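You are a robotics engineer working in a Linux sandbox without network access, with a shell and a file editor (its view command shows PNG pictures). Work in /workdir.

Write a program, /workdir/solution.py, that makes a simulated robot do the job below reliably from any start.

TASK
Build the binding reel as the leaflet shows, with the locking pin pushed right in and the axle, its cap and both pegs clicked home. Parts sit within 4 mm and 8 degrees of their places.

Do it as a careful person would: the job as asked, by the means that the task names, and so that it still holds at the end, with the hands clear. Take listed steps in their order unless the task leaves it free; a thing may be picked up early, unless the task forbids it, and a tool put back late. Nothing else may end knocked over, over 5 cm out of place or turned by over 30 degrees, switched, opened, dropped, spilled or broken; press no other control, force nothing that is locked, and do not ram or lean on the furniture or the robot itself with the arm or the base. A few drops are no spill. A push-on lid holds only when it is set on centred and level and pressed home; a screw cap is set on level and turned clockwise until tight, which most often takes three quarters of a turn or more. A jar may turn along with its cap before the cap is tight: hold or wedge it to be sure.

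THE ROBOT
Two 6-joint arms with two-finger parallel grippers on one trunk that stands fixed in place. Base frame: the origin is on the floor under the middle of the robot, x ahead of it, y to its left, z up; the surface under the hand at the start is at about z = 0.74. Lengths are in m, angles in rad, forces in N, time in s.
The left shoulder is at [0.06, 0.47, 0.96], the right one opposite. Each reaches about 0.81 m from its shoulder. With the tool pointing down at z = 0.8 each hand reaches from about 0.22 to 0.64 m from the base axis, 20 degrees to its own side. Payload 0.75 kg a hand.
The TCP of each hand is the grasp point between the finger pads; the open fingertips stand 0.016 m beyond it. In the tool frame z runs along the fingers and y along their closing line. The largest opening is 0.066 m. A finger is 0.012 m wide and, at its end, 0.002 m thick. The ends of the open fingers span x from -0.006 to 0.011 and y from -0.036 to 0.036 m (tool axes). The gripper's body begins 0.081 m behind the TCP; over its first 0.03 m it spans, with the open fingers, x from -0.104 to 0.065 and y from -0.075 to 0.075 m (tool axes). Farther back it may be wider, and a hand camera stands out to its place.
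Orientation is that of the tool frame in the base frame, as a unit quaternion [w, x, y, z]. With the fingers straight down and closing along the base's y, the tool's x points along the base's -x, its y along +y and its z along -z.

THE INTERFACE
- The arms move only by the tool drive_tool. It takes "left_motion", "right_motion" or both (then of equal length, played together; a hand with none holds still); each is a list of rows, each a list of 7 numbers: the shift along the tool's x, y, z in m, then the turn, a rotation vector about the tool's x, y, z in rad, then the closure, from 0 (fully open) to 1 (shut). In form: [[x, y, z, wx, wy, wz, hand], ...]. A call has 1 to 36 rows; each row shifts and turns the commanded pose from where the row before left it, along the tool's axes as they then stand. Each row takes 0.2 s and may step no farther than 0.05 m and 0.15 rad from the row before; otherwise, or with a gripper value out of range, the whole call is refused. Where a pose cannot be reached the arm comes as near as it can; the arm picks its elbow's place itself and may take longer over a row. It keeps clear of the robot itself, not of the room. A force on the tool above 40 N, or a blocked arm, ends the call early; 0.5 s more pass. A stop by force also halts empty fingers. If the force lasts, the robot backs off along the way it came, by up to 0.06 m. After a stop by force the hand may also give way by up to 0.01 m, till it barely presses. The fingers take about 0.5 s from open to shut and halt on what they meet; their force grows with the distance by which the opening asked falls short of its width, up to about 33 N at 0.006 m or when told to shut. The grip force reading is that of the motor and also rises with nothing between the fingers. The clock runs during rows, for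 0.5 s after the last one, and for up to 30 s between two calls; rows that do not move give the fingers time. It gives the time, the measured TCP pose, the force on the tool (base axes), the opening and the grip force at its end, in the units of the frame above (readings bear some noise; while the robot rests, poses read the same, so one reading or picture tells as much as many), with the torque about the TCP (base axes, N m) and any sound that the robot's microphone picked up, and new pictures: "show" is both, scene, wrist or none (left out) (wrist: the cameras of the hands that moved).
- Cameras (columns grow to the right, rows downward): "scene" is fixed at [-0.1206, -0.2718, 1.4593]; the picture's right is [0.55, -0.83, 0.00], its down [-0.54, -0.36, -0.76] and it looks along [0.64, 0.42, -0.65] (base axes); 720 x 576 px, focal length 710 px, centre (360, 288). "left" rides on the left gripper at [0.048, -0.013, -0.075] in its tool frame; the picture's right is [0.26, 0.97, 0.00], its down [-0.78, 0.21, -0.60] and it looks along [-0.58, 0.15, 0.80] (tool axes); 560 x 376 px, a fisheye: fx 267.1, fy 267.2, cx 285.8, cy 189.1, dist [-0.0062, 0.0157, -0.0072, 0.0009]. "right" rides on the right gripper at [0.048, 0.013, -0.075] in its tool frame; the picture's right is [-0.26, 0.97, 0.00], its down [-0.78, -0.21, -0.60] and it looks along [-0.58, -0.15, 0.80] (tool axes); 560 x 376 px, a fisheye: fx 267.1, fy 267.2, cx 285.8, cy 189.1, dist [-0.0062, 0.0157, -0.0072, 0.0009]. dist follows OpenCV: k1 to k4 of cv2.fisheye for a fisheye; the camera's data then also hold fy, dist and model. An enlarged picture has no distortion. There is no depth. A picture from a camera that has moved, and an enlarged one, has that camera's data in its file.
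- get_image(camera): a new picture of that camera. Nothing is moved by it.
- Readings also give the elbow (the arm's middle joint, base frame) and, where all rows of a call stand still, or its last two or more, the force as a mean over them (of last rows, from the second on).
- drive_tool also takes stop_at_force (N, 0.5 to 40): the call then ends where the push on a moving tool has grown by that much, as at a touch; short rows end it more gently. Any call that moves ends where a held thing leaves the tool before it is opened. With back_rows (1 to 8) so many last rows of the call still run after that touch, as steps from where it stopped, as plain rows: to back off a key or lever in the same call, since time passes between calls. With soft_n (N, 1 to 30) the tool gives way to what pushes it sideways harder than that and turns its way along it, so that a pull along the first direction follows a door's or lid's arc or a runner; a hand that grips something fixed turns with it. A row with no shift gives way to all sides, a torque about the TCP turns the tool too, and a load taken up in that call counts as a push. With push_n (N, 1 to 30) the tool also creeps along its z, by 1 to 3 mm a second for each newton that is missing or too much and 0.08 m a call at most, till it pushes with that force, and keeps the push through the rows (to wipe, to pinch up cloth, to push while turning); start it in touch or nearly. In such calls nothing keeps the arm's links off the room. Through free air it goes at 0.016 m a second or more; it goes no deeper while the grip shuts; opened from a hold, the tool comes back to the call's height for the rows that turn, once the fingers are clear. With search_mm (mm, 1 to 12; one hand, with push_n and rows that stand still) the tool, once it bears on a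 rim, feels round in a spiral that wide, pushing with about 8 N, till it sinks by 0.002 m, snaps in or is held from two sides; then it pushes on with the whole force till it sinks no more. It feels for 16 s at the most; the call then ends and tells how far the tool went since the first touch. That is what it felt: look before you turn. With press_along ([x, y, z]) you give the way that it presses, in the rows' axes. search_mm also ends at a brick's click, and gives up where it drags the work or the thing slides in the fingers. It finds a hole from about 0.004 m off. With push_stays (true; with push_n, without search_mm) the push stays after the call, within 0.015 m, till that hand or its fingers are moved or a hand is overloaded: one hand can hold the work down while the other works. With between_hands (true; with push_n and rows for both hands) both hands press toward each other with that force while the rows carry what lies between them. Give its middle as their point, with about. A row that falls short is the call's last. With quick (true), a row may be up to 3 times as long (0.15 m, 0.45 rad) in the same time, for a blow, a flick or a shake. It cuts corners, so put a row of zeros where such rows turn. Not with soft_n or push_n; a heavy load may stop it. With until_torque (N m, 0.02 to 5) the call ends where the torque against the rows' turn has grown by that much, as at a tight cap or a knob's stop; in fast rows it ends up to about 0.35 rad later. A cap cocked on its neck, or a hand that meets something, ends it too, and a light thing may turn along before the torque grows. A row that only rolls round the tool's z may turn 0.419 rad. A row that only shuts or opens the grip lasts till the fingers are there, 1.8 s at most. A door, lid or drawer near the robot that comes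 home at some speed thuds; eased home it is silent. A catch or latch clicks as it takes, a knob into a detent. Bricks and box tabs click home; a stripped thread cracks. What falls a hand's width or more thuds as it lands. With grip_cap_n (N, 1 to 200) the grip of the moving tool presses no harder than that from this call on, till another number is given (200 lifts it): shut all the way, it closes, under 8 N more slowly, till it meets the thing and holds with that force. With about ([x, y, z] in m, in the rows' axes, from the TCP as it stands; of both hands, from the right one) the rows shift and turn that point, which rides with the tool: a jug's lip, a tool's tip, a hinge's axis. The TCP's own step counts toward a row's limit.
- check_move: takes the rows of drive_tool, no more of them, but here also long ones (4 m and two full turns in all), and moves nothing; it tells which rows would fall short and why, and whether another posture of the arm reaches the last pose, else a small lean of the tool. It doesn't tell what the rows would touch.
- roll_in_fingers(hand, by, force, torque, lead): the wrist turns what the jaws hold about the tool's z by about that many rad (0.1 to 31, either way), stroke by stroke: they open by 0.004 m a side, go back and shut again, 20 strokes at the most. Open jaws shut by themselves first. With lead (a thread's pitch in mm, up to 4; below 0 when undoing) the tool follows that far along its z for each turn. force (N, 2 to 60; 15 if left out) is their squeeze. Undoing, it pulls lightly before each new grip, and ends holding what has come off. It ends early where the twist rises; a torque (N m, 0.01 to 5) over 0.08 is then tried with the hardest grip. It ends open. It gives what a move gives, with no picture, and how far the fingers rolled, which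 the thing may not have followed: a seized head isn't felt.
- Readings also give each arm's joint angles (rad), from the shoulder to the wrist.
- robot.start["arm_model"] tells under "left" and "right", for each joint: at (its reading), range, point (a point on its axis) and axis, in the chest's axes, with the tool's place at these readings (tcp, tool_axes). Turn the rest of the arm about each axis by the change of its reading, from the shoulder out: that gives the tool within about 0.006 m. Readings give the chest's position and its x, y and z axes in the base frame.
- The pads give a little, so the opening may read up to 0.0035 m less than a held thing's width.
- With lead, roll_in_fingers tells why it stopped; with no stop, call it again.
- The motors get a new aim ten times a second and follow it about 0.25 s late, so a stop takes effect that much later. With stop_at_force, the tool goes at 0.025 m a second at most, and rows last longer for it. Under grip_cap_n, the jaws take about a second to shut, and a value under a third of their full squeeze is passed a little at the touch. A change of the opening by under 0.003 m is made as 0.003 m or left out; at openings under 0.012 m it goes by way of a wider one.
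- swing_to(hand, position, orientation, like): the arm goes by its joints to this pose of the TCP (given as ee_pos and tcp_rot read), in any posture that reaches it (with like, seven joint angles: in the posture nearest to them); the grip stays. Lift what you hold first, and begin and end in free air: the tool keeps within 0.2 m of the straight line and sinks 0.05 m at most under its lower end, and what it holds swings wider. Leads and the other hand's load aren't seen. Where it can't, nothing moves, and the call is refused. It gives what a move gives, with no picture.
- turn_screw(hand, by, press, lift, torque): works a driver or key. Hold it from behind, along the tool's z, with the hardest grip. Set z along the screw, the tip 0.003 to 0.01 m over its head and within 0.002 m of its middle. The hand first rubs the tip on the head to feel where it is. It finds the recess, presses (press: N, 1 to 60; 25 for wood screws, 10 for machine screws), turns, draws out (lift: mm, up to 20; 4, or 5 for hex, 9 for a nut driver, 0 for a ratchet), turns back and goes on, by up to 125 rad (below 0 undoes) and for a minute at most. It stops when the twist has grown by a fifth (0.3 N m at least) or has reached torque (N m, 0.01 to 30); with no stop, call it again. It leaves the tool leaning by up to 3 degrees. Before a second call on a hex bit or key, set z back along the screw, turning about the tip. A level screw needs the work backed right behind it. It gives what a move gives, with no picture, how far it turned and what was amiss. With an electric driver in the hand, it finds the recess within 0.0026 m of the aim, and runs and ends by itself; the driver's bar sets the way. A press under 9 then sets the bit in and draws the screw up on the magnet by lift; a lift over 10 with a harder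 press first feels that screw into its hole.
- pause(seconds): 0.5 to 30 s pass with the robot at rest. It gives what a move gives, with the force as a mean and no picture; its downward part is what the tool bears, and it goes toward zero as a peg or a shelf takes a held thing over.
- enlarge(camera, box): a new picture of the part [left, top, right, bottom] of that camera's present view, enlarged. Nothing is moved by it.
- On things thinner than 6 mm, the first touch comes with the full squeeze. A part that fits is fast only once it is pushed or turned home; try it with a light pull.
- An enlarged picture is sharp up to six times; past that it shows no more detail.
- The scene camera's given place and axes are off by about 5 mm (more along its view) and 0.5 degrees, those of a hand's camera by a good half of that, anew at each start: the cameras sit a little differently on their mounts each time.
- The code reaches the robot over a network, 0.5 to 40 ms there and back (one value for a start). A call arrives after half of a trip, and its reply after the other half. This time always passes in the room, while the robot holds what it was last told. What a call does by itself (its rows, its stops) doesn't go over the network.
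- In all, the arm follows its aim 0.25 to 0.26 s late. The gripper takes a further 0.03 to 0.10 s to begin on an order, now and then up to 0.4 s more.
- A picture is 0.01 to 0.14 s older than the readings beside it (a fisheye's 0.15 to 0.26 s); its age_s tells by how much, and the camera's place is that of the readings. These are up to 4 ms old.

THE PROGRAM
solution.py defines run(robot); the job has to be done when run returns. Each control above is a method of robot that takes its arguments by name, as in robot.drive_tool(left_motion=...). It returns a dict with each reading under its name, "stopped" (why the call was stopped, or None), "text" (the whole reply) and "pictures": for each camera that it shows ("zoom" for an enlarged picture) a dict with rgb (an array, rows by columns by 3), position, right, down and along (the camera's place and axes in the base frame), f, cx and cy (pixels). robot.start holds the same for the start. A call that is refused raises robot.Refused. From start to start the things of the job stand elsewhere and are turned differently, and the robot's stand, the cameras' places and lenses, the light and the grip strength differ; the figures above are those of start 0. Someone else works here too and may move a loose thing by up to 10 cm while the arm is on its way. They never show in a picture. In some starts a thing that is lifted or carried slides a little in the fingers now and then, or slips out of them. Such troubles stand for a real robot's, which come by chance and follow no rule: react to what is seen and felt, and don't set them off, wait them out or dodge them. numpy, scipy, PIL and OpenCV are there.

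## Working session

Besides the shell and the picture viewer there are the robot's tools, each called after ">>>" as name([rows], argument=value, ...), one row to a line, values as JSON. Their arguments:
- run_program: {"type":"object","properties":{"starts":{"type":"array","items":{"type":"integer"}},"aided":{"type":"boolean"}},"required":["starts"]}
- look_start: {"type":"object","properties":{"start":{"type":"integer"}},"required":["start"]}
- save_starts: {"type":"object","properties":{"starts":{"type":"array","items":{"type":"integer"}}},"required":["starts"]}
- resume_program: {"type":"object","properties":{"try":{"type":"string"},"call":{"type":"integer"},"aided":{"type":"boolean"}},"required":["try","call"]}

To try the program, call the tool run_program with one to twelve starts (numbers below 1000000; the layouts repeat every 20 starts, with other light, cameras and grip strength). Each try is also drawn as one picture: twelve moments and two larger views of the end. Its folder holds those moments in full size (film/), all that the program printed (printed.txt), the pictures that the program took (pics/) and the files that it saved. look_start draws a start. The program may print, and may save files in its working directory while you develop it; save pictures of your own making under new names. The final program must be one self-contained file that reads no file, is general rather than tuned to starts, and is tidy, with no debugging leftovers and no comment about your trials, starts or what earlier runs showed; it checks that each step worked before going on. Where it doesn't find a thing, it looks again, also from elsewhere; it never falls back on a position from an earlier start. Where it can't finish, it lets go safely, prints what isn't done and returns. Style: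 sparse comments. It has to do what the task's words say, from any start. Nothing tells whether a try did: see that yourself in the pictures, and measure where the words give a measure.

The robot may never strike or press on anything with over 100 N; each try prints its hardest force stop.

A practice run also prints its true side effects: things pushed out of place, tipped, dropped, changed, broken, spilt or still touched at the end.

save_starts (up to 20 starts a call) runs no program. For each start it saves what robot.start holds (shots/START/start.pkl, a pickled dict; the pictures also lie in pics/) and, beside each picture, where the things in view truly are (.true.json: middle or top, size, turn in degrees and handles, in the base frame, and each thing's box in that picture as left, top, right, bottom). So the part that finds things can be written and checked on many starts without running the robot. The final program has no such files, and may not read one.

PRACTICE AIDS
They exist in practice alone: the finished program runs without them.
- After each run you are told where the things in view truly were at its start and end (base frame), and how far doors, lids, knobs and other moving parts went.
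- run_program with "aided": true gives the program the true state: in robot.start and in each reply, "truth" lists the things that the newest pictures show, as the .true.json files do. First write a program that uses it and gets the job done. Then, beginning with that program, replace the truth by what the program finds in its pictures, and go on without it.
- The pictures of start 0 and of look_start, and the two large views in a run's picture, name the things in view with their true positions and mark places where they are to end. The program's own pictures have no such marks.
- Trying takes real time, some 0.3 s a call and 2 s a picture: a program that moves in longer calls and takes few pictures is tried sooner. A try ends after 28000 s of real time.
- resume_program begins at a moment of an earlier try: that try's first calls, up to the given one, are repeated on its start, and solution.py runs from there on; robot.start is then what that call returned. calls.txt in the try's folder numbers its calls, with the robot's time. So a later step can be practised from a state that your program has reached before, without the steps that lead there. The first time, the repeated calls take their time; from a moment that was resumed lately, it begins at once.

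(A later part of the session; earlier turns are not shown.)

View /workdir/tmp/m1.png

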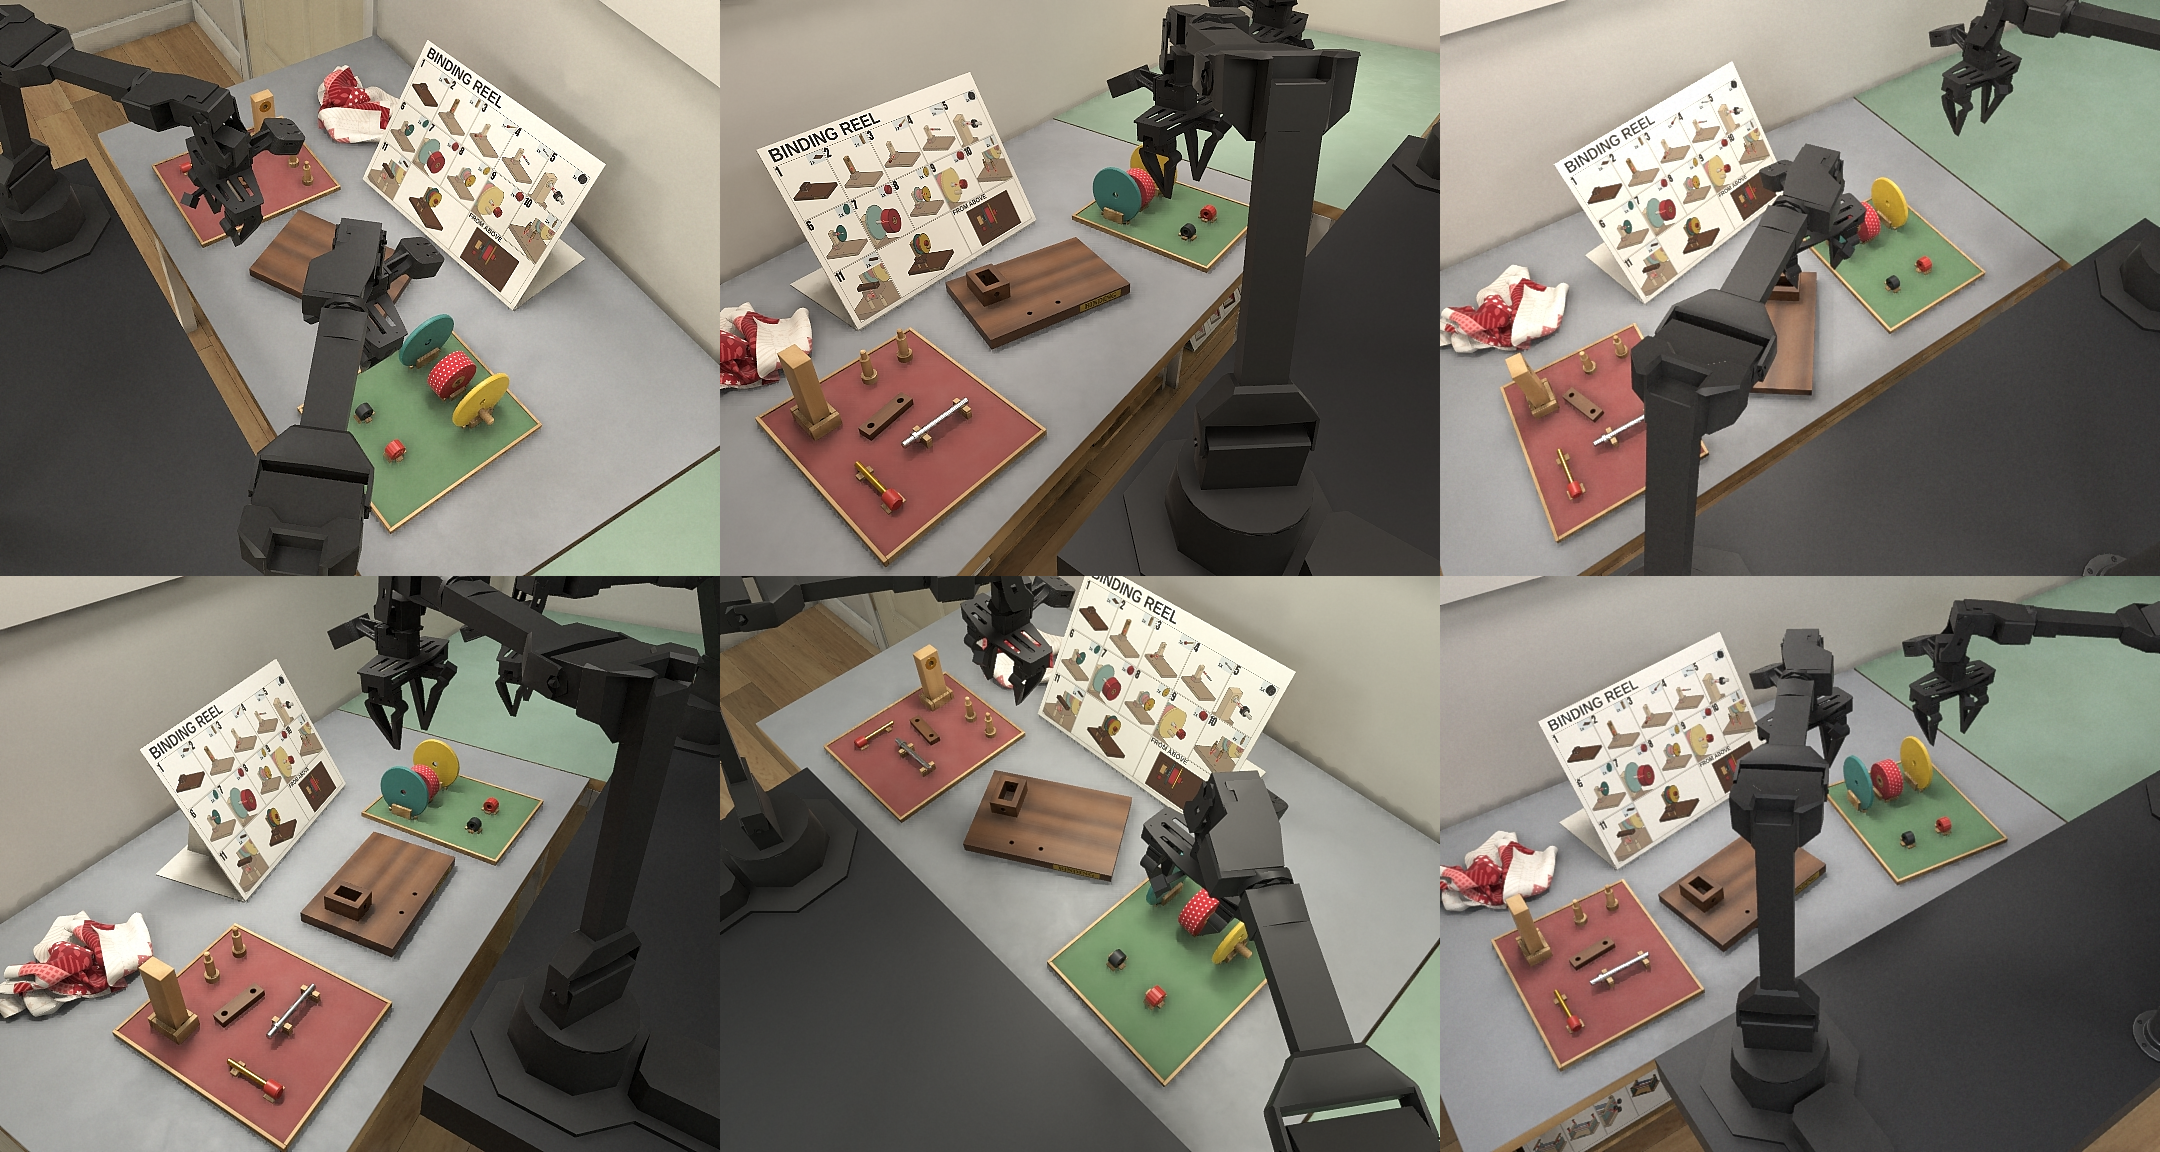

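View /workdir/tmp/m2.png

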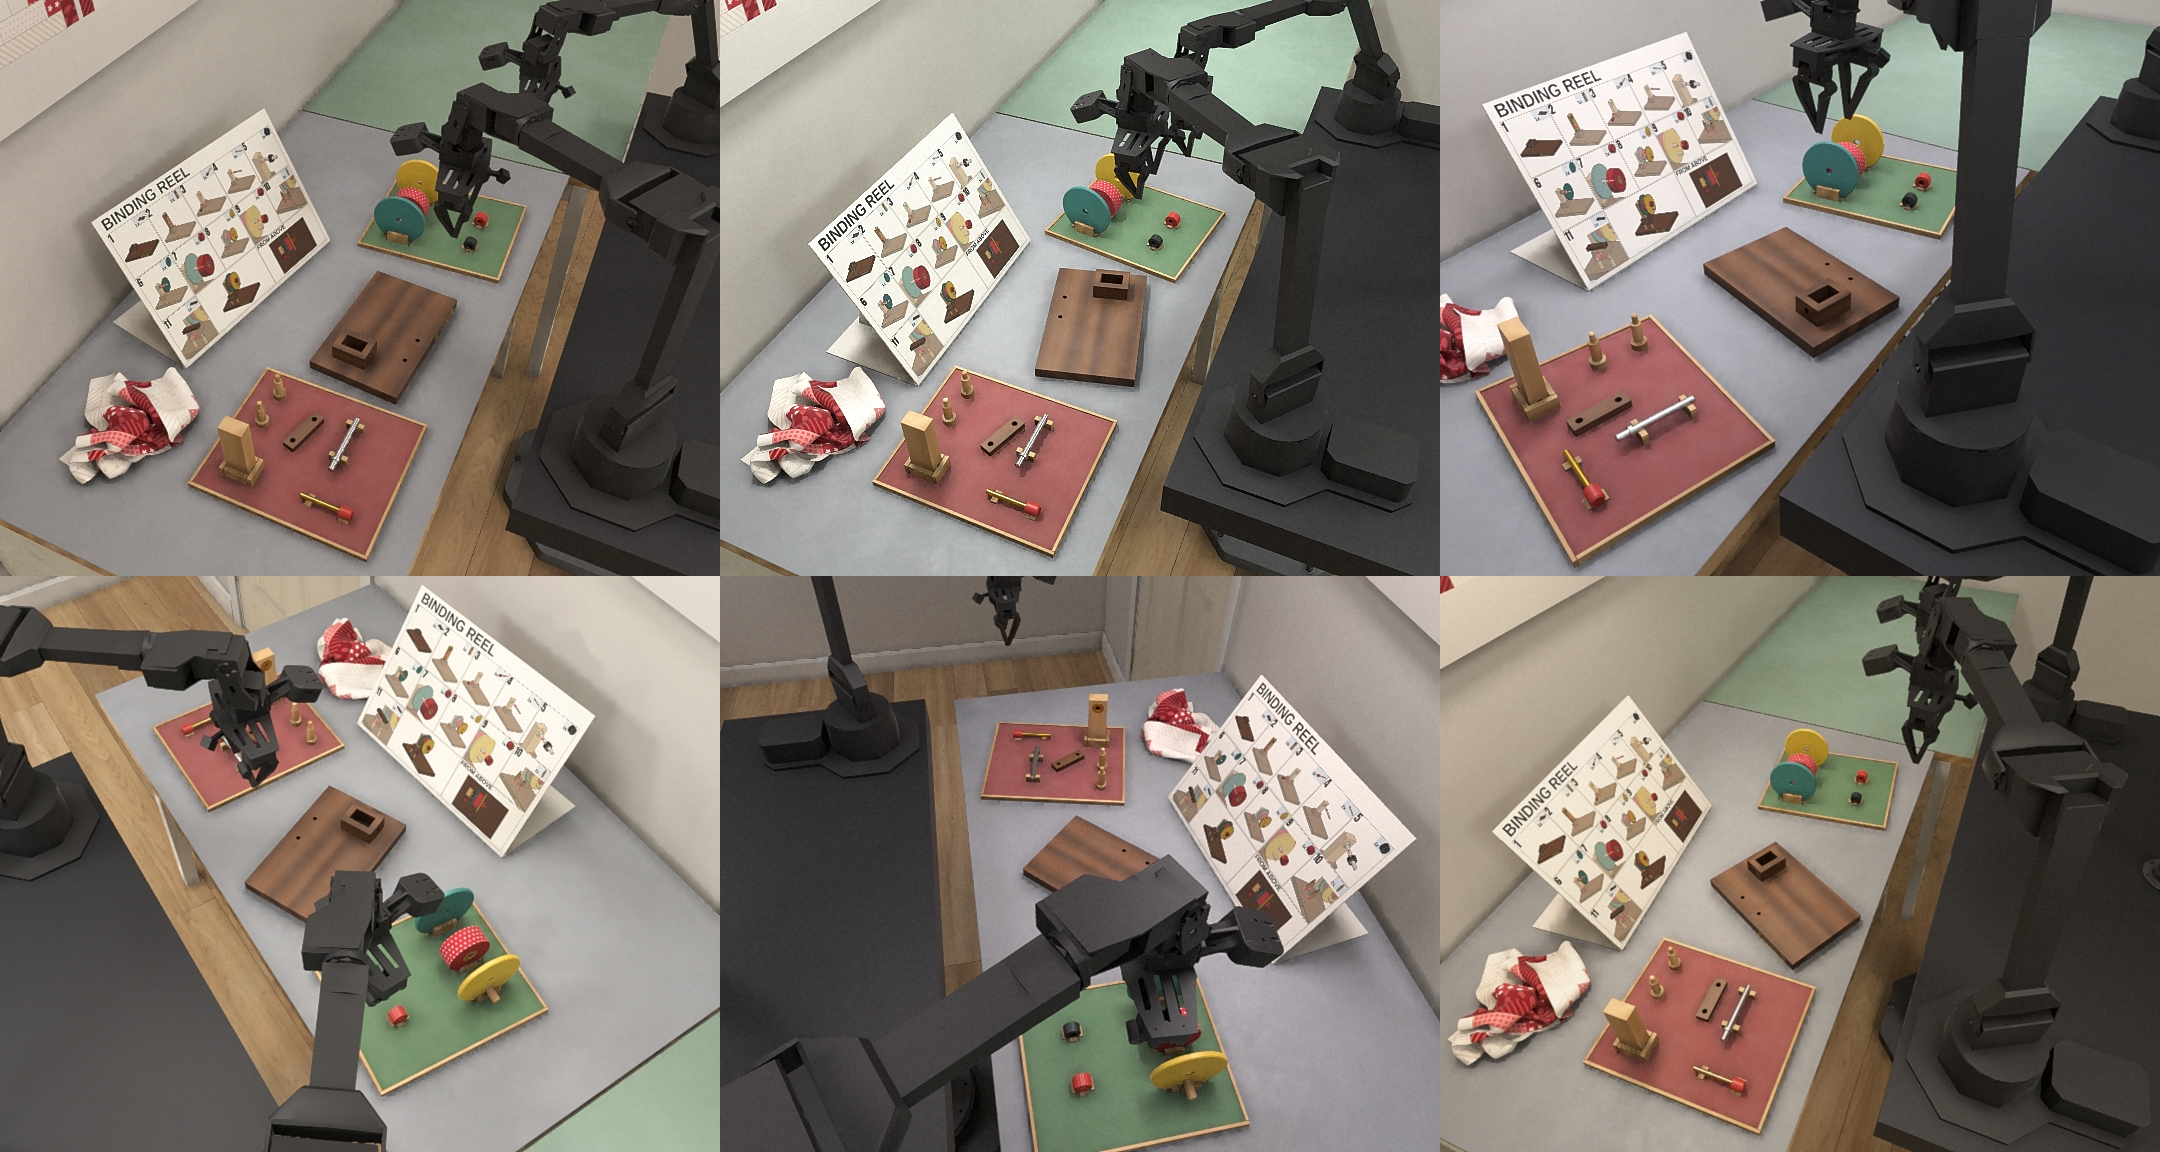

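```bash
cd /workdir; cat > solution.py <<'EOF'
import numpy as np, cv2, time
def run(robot):
    print(robot.start.keys())
    print([a for a in dir(robot) if not a.startswith('_')])
    boxes=[[70,90,220,210],[190,50,340,170],[90,160,240,280],[220,120,370,240],[130,190,280,310],
           [100,320,220,440],[190,300,310,400],[240,380,350,465],[190,450,290,530],[340,200,460,296],[420,110,540,215],[500,170,600,250],[290,200,440,320]]
    for i,b in enumerate(boxes):
        t=time.time()
        r=robot.enlarge(camera='scene',box=b)
        if i==0: print(r['text'], r.keys(), {k:(v.shape if k=='rgb' else v) for k,v in r['pictures']['zoom'].items()})
        print(time.time()-t)
EOF
```

```text
(no output)
```

>>> run_program(starts=[3], aided=true)

```text
start 3: the program ran to its end; ended at 1 s after 13 calls; force stops 0; side effects: none; picture: runs/003_start3/film.png
truly, at the start (base frame, m): reel base middle [0.545, 0.229, 0.766], turned 104.0 degrees; reel post middle [0.577, 0.607, 0.808], turned -101.0 degrees; locking pin middle [0.431, 0.625, 0.757], turned -95.0 degrees; spacer middle [0.412, -0.056, 0.761], turned -163.0 degrees; plain disc middle [0.557, -0.028, 0.803], turned -166.0 degrees; binding roll middle [0.557, -0.095, 0.786], turned -163.0 degrees; crank disc middle [0.556, -0.176, 0.803], turned 90.0 degrees; guide bar middle [0.511, 0.492, 0.754], turned -95.0 degrees; reel axle middle [0.439, 0.521, 0.765], turned -96.0 degrees; axle cap middle [0.411, -0.138, 0.762], turned 93.0 degrees; guide peg middle [0.584, 0.516, 0.776], turned -95.0 degrees; guide peg middle [0.578, 0.456, 0.776], turned -95.0 degrees; green parts tray middle [0.482, -0.108, 0.755], turned -90.0 degrees
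truly, at the end (base frame, m): reel base middle [0.545, 0.229, 0.766], turned 104.0 degrees; reel post middle [0.577, 0.607, 0.808], turned -101.0 degrees; locking pin middle [0.431, 0.625, 0.757], turned -95.0 degrees; spacer middle [0.412, -0.056, 0.761], turned -163.0 degrees; plain disc middle [0.557, -0.028, 0.803], turned -166.0 degrees; binding roll middle [0.557, -0.095, 0.786], turned -163.0 degrees; crank disc middle [0.556, -0.176, 0.803], turned 90.0 degrees; guide bar middle [0.511, 0.492, 0.754], turned -95.0 degrees; reel axle middle [0.439, 0.521, 0.765], turned -96.0 degrees; axle cap middle [0.411, -0.138, 0.762], turned 93.0 degrees; guide peg middle [0.584, 0.516, 0.776], turned -95.0 degrees; guide peg middle [0.578, 0.456, 0.776], turned -95.0 degrees; green parts tray middle [0.482, -0.108, 0.755], turned -90.0 degrees
dict_keys(['stopped', 'text', 't', 'left_ee_pos', 'left_tcp_rot', 'left_contact_force', 'left_moment', 'left_finger_gap', 'left_grip_force', 'left_joint angles', 'left_elbow', 'right_ee_pos', 'right_tcp_rot', 'right_contact_force', 'right_moment', 'right_finger_gap', 'right_grip_force', 'right_joint angles', 'right_elbow', 'chest position', 'chest axes', 'truth', 'pictures', 'arm_model'])
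['Refused', 'start']
4.80 times; it has an f, cx and cy of its own dict_keys(['stopped', 'text', '4.80 times; it has an f, cx and cy of its own', 'truth', 'pictures']) {'position': array([0.0703, 0.8538, 1.44  ]), 'right': array([-0.7788, -0.6273,  0.    ]), 'down': array([-0.4229,  0.5251, -0.7386]), 'along': array([ 0.4633, -0.5752, -0.6742]), 'f': 3154.7, 'cx': 1392.0, 'cy': 950.4, 'age_s': 0.11, 'rgb': (576, 720, 3)}
1.5629019737243652
1.0418848991394043
0.9727060794830322
0.8958392143249512
0.804276704788208
1.0726025104522705
0.7900326251983643
0.8933262825012207
0.8791427612304688
0.8664026260375977
0.8776214122772217
0.7783665657043457
0.8824124336242676
```

```bash
cd /workdir; ls -R runs/003_start3; cat runs/003_start3/calls.txt; python3 -c "
import cv2,numpy as np,glob
f=sorted(glob.glob('runs/003_start3/pics/*zoom*.png'))
ims=[cv2.resize(cv2.imread(x),(720,576)) if 0 else cv2.imread(x) for x in f]
print([i.shape for i in ims])
def pad(i):
    o=np.zeros((600,720,3),np.uint8); o[:i.shape[0],:i.shape[1]]=i[:600,:720]; return o
ims=[pad(i) for i in ims]
cv2.imwrite('tmp/a.png',np.vstack([np.hstack(ims[0:2]),np.hstack(ims[2:4])]))
cv2.imwrite('tmp/b.png',np.vstack([np.hstack(ims[4:7]),np.hstack(ims[7:10])]))
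cv2.imwrite('tmp/c.png',np.hstack(ims[10:13]))
"
```

```text
runs/003_start3:
calls.txt
film
film.png
pics
printed.txt
solution.py

runs/003_start3/film:
00_0s.png
01_0s.png
02_0s.png
03_0s.png
04_0s.png
05_0s.png
06_1s.png
07_1s.png
08_1s.png
09_1s.png
10_1s.png
11_1s.png

runs/003_start3/pics:
000_left.json
000_left.png
000_right.json
000_right.png
000_scene.json
000_scene.png
001_zoom.json
001_zoom.png
002_zoom.json
002_zoom.png
003_zoom.json
003_zoom.png
004_zoom.json
004_zoom.png
005_zoom.json
005_zoom.png
006_zoom.json
006_zoom.png
007_zoom.json
007_zoom.png
008_zoom.json
008_zoom.png
009_zoom.json
009_zoom.png
010_zoom.json
010_zoom.png
011_zoom.json
011_zoom.png
012_zoom.json
012_zoom.png
013_zoom.json
013_zoom.png
1 0.2 s enlarge
2 0.3 s enlarge
3 0.3 s enlarge
4 0.4 s enlarge
5 0.5 s enlarge
6 0.5 s enlarge
7 0.6 s enlarge
8 0.6 s enlarge
9 0.7 s enlarge
10 0.7 s enlarge
11 0.8 s enlarge
12 0.8 s enlarge
13 0.9 s enlarge
[(576, 720, 3), (576, 720, 3), (576, 720, 3), (576, 720, 3), (576, 720, 3), (576, 720, 3), (576, 720, 3), (576, 720, 3), (576, 720, 3), (576, 720, 3), (576, 720, 3), (576, 720, 3), (576, 720, 3)]
```

View /workdir/tmp/a.png

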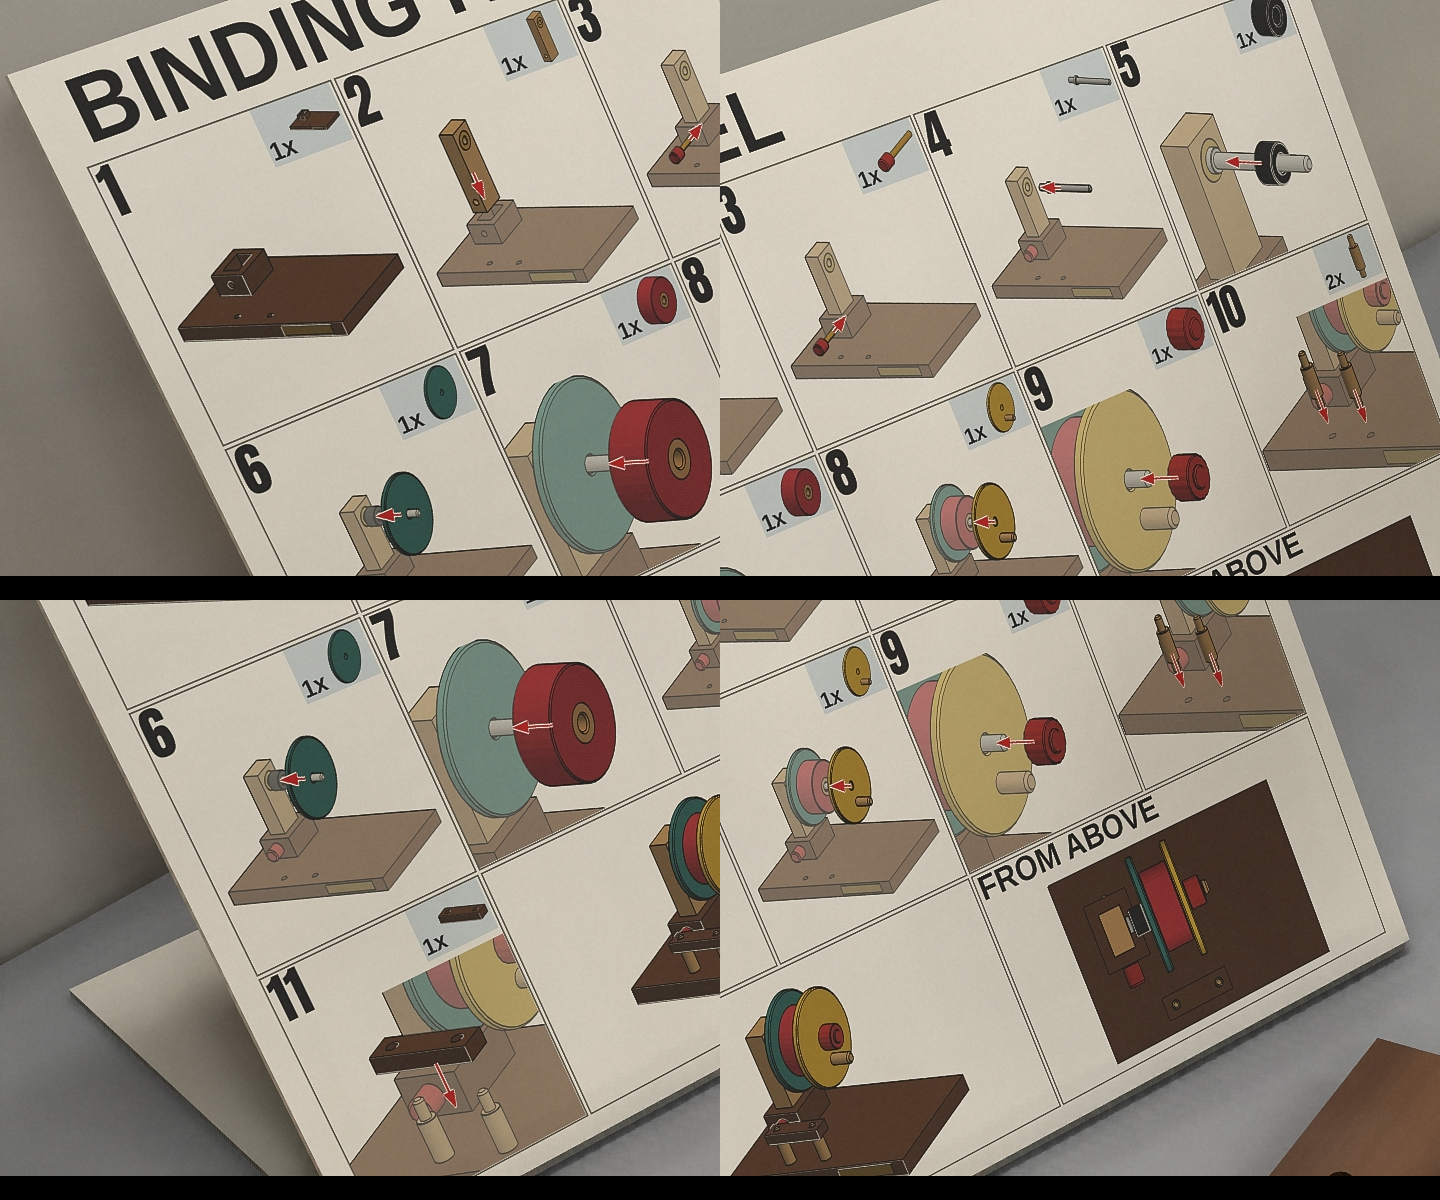

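View /workdir/tmp/b.png

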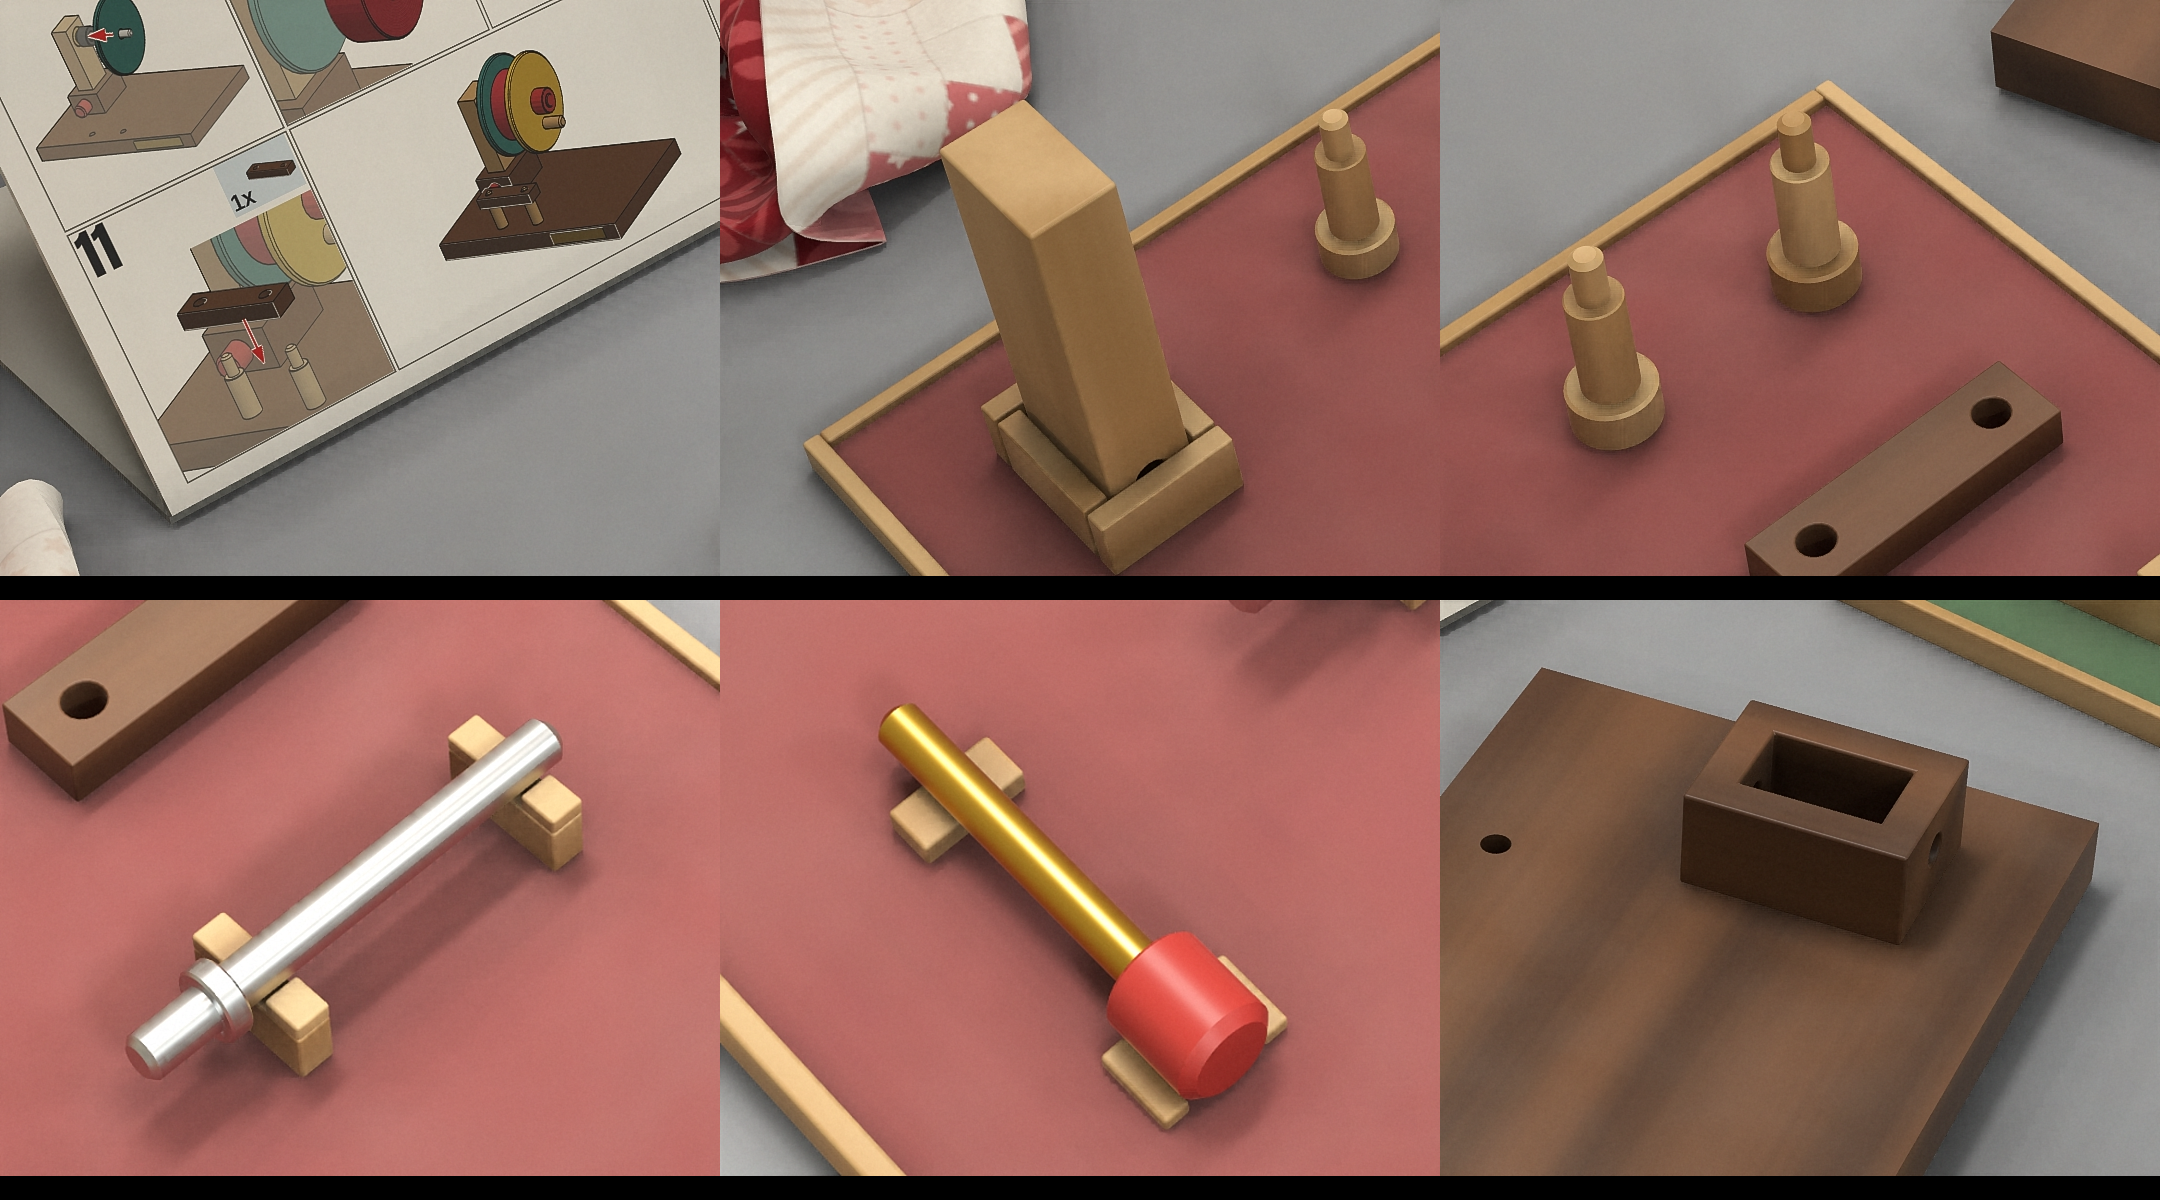

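View /workdir/tmp/c.png

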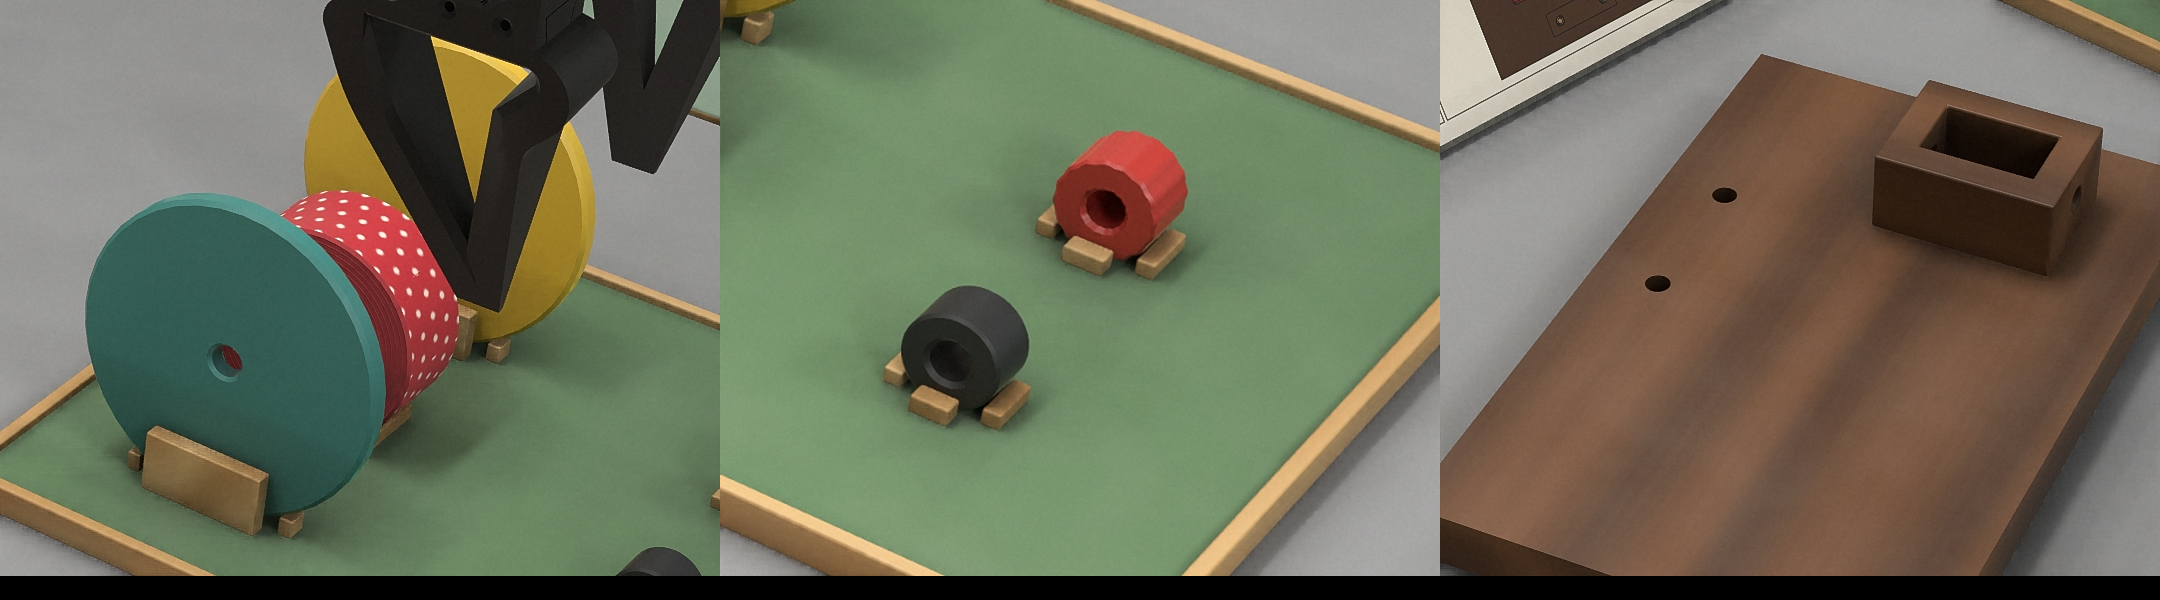

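```bash
cd /workdir; mkdir -p src exp
cat > src/kin.py <<'EOF'
import numpy as np
import cv2
from scipy.spatial.transform import Rotation

X, Y, Z = np.eye(3)


def rot(v):
    return cv2.Rodrigues(np.asarray(v, float).reshape(3))[0]


def rotvec(R):
    return Rotation.from_matrix(R).as_rotvec()


def unit(v):
    v = np.asarray(v, float)
    return v / (np.linalg.norm(v, axis=-1, keepdims=True) + 1e-12)


def pose(p=(0, 0, 0), R=None):
    T = np.eye(4)
    T[:3, 3] = p
    if R is not None:
        T[:3, :3] = R
    return T


def flat(x, y, z, yaw):
    return pose((x, y, z), rot(Z * yaw))


def inv(T):
    return pose(-T[:3, :3].T @ T[:3, 3], T[:3, :3].T)


def at(T, p):
    return np.asarray(p, float) @ T[:3, :3].T + T[:3, 3]


def yaw_of(T):
    return np.arctan2(T[1, 0], T[0, 0])


def wrap(a):
    return (a + np.pi) % (2 * np.pi) - np.pi


def apart(A, B):
    """Shift and turn that lead from pose B to pose A, in the common axes."""
    return np.r_[A[:3, 3] - B[:3, 3], rotvec(A[:3, :3] @ B[:3, :3].T)]


def nudged(T, d):
    return pose(T[:3, 3] + d[:3], rot(d[3:]) @ T[:3, :3])


def aim(p, z, y):
    """Pose at p with the given z axis and its y axis as near to y as can be."""
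    z = unit(z)
    x = unit(np.cross(y, z))
    return pose(p, np.c_[x, np.cross(z, x), z])


UPPER, BEND, FORE, WRIST = 0.30585, 0.19595, 0.3, 0.1997
SIDE = {"left": 1, "right": -1}
LOW = np.array([-3.05, -1.81, 0.04, -3.05, -1.83, -3.05])
HIGH = np.array([3.05, 1.22, 3.10, 3.05, 2.19, 3.05])


def shoulder(hand):
    return np.array([0.06, 0.47 * SIDE[hand], 0.96])


def chain(hand, q):
    """Tool pose, joint points and joint axes at these six joint angles."""
    s, o = SIDE[hand], shoulder(hand)
    R1 = rot(-s * q[0] * Z)
    elbow = o + R1 @ rot(Y * (q[1] + BEND)) @ Z * UPPER
    R3 = R1 @ rot(Y * (q[1] + q[2]))
    wrist = elbow + R3[:, 2] * FORE
    R4 = R3 @ rot(-s * q[3] * Z)
    R5 = R4 @ rot(Y * q[4])
    R6 = R5 @ rot(-s * q[5] * Z)
    axes = np.array([-s * Z, R1[:, 1], R1[:, 1], -s * R3[:, 2], R4[:, 1], -s * R5[:, 2]])
    return pose(wrist + R5[:, 2] * WRIST, R6), np.array([o, o, elbow, wrist, wrist, wrist]), axes


def fk(hand, q):
    return chain(hand, q)[0]


def jacobian(hand, q):
    T, points, axes = chain(hand, q)
    return np.c_[np.cross(axes, T[:3, 3] - points), axes].T


def ik(hand, T, near=None, margin=0.0):
    """Elbow-up joint angles for a tool pose, nearest to `near`; None if out of reach."""
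    s = SIDE[hand]
    w = T[:3, 3] - T[:3, 2] * WRIST - shoulder(hand)
    r, d = np.hypot(w[0], w[1]), np.linalg.norm(w)
    if not 0.1 < d < UPPER + FORE - 0.0005 - margin:
        return None
    q1 = -s * np.arctan2(w[1], w[0])
    upper = np.arctan2(r, w[2]) - np.arccos((UPPER ** 2 + d * d - FORE ** 2) / (2 * UPPER * d))
    fore = np.arctan2(r - UPPER * np.sin(upper), w[2] - UPPER * np.cos(upper)) % (2 * np.pi)
    M = (rot(-s * q1 * Z) @ rot(Y * fore)).T @ T[:3, :3]
    best = None
    for k in (1, -1):
        q = np.array([q1, upper - BEND, fore - upper + BEND, -s * np.arctan2(k * M[1, 2], k * M[0, 2]),
                      k * np.arccos(np.clip(M[2, 2], -1, 1)), -s * np.arctan2(k * M[2, 1], -k * M[2, 0])])
        cost = abs(q[3]) if near is None else np.abs(q - near).max()
        if (q > LOW).all() and (q < HIGH).all() and (best is None or cost < best[0]):
            best = cost, q
    return None if best is None else best[1]
EOF
cat > exp/e1.py <<'EOF'
import pickle, os, time
def readT(r,h):
    w,x,y,z=r[h+'_tcp_rot']
    return pose(r[h+'_ee_pos'],Rotation.from_quat([x,y,z,w]).as_matrix())
def rows_between(A,B,g,step=0.04,turn=0.12):
    d=apart(B,A); n=int(max(1,np.ceil(np.linalg.norm(d[:3])/step),np.ceil(np.linalg.norm(d[3:])/turn)))
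    out=[];P=A
    for i in range(1,n+1):
        Q=nudged(A,d*i/n); D=inv(P)@Q
        out.append([*map(float,D[:3,3]),*map(float,rotvec(D[:3,:3])),g]);P=Q
    return out
def run(robot):
    print(os.getcwd(), os.path.exists('/workdir/src/kin.py'))
    print(robot.start['truth'])
    log=[]
    C=readT(robot.start,'left')
    def go(T,tag,extra=0):
        nonlocal C
        r=robot.drive_tool(left_motion=rows_between(C,T,0.0)+[[0]*7]*extra)
        C=T
        log.append((tag,C.copy(),{k:v for k,v in r.items() if k not in('pictures','truth')}))
        return r
    H=aim((0.42,0.22,0.92),-Z,Y)
    r=go(H,'go'); print(r['text'])
    for i in range(3): r=go(H,'wait')
    print(r['text'])
    for ax in range(6):
        s=0.001 if ax<3 else 0.004
        for k in list(range(1,11))+list(range(9,-11,-1))+list(range(-9,1)):
            d=np.zeros(6); d[ax]=k*s
            go(nudged(H,d),f'ax{ax}')
    pickle.dump(log,open('log.pkl','wb'))
EOF
cat src/kin.py exp/e1.py > solution.py; python3 -c "
exec(open('solution.py').read())
import pickle
for s in range(3):
  d=pickle.load(open(f'shots/{s}/start.pkl','rb'))
  for h in SIDE:
    m=d['arm_model'][h]; q=np.delete(m['at'],2)
    T=fk(h,q); print(np.round(T[:3,3]-[0,0,.96]-m['tcp'],4), np.abs(T[:3,:3].T-np.array(m['tool_axes'])).max().round(4), np.abs(chain(h,q)[2]-np.delete(m['axis'],2,0)).max().round(4), np.round(ik(h,T)-q,5))
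"
```

```text
[-0.      0.0001  0.    ] 0.0009 0.0001 [ 0. -0.  0.  0. -0.  0.]
[-0. -0. -0.] 0.0008 0.0001 [ 0. -0.  0. -0. -0.  0.]
[-0.0001 -0.0001  0.    ] 0.0009 0.0001 [-0. -0.  0. -0. -0. -0.]
[-0.0001 -0.      0.    ] 0.0008 0.0001 [ 0. -0.  0. -0. -0.  0.]
[-0.0001  0.0001  0.0001] 0.0008 0.0001 [ 0.  0. -0. -0.  0.  0.]
[-0. -0.  0.] 0.0009 0.0001 [-0. -0.  0. -0. -0. -0.]
```

>>> run_program(starts=[3], aided=true)

```text
start 3: the program ran to its end; ended at 182 s after 244 calls; force stops 0; side effects: none; picture: runs/004_start3/film.png
truly, at the start (base frame, m): reel base middle [0.545, 0.229, 0.766], turned 104.0 degrees; reel post middle [0.577, 0.607, 0.808], turned -101.0 degrees; locking pin middle [0.431, 0.625, 0.757], turned -95.0 degrees; spacer middle [0.412, -0.056, 0.761], turned -163.0 degrees; plain disc middle [0.557, -0.028, 0.803], turned -166.0 degrees; binding roll middle [0.557, -0.095, 0.786], turned -163.0 degrees; crank disc middle [0.556, -0.176, 0.803], turned 90.0 degrees; guide bar middle [0.511, 0.492, 0.754], turned -95.0 degrees; reel axle middle [0.439, 0.521, 0.765], turned -96.0 degrees; axle cap middle [0.411, -0.138, 0.762], turned 93.0 degrees; guide peg middle [0.584, 0.516, 0.776], turned -95.0 degrees; guide peg middle [0.578, 0.456, 0.776], turned -95.0 degrees; green parts tray middle [0.482, -0.108, 0.755], turned -90.0 degrees
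truly, at the end (base frame, m): reel base middle [0.545, 0.229, 0.766], turned 104.0 degrees; reel post middle [0.577, 0.607, 0.808], turned -101.0 degrees; locking pin middle [0.431, 0.625, 0.757], turned -95.0 degrees; spacer middle [0.412, -0.056, 0.761], turned -163.0 degrees; plain disc middle [0.557, -0.028, 0.803], turned -166.0 degrees; binding roll middle [0.557, -0.095, 0.786], turned -163.0 degrees; crank disc middle [0.556, -0.176, 0.803], turned 90.0 degrees; guide bar middle [0.511, 0.492, 0.754], turned -95.0 degrees; reel axle middle [0.439, 0.521, 0.765], turned -96.0 degrees; axle cap middle [0.411, -0.138, 0.762], turned 93.0 degrees; guide peg middle [0.584, 0.516, 0.776], turned -95.0 degrees; guide peg middle [0.578, 0.456, 0.776], turned -95.0 degrees; green parts tray middle [0.482, -0.108, 0.755], turned -90.0 degrees; red parts tray middle [0.486, 0.545, 0.754], turned -95.0 degrees; binding reel leaflet middle [0.827, 0.244, 0.873], turned -97.0 degrees
0.748, 0.857]}, {'name': 'guide bar', 'centre': [0.511, 0.492, 0.754], 'size': [0.076, 0.022, 0.012], 'yaw': -95.0, 'tilt': 0, 'foot_top_z': [0.748, 0.76]}, {'name': 'reel axle', 'centre': [0.439, 0.521, 0.765], 'size': [0.016, 0.016, 0.104], 'yaw': -96.0, 'tilt': 90, 'foot_top_z': [0.757, 0.773]}, {'name': 'axle cap', 'centre': [0.411, -0.138, 0.762], 'size': [0.028, 0.028, 0.02], 'yaw': 93.0, 'tilt': 90, 'foot_top_z': [0.748, 0.776]}, {'name': 'guide peg', 'centre': [0.584, 0.516, 0.776], 'size': [0.014, 0.014, 0.056], 'yaw': -95.0, 'tilt': 0, 'foot_top_z': [0.748, 0.804]}, {'name': 'guide peg', 'centre': [0.578, 0.456, 0.776], 'size': [0.014, 0.014, 0.056], 'yaw': -95.0, 'tilt': 0, 'foot_top_z': [0.748, 0.804]}, {'name': 'green parts tray', 'centre': [0.482, -0.108, 0.755], 'size': [0.25,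 0.3, 0.03], 'yaw': -90.0, 'tilt': 0, 'foot_top_z': [0.74, 0.77]}]
t: 1.6
left_ee_pos: [0.4213, 0.2207, 0.925]
left_tcp_rot: [0.001, -0.001, 1.0, -0.002]
left_contact_force: [0.4, 0.6, 0.7]
left_moment: [0.05, 0.04, -0.01]
left_finger_gap: 0.0659
left_grip_force: 0.1
left_joint angles: [0.604, 0.337, 0.0, 1.571, 0.003, 1.232, 0.602]
left_elbow: [0.1879, 0.382, 1.2241]
right_ee_pos: [0.2771, -0.0793, 1.0547]
right_tcp_rot: [-0.004, -0.002, 1.0, -0.007]
right_contact_force: [-0.6, -0.3, 0.6]
right_moment: [0.01, -0.05, -0.03]
right_finger_gap: 0.0659
right_grip_force: 0.0
right_joint angles: [1.063, 0.321, 0.0, 1.154, 0.0, 1.681, 1.059]
right_elbow: [0.133, -0.3378, 1.2259]
left joints allow a turn about the tool's z of: [3.665, -2.443]
chest position: [-0.0, 0.0001, 0.96]
chest axes: [[1.0, 0.0, 0.0], [0.0, 1.0, 0.0], [0.0, 0.0, 1.0]]
t: 3.8
left_ee_pos: [0.4214, 0.2207, 0.9241]
left_tcp_rot: [0.0, -0.001, 1.0, -0.002]
left_contact_force: [-0.2, 0.1, 0.9]
left_mean force: [-0.19, -0.01, 1.62]
left_moment: [0.06, 0.05, 0.01]
left_finger_gap: 0.0659
left_grip_force: 0.0
left_joint angles: [0.602, 0.339, 0.0, 1.571, 0.003, 1.23, 0.602]
left_elbow: [0.1881, 0.3819, 1.2228]
right_ee_pos: [0.2771, -0.0793, 1.0547]
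right_tcp_rot: [-0.004, -0.002, 1.0, -0.007]
right_contact_force: [-0.2, 0.0, -0.3]
right_mean force: [0.06, -0.22, 0.23]
right_moment: [0.0, -0.01, -0.04]
right_finger_gap: 0.0659
right_grip_force: 0.1
right_joint angles: [1.063, 0.321, 0.0, 1.154, 0.0, 1.681, 1.059]
right_elbow: [0.134, -0.3379, 1.226]
left joints allow a turn about the tool's z of: [3.665, -2.443]
chest position: [-0.0, 0.0001, 0.96]
chest axes: [[1.0, 0.0, 0.0], [0.0, 1.0, 0.0], [0.0, 0.0, 1.0]]
```

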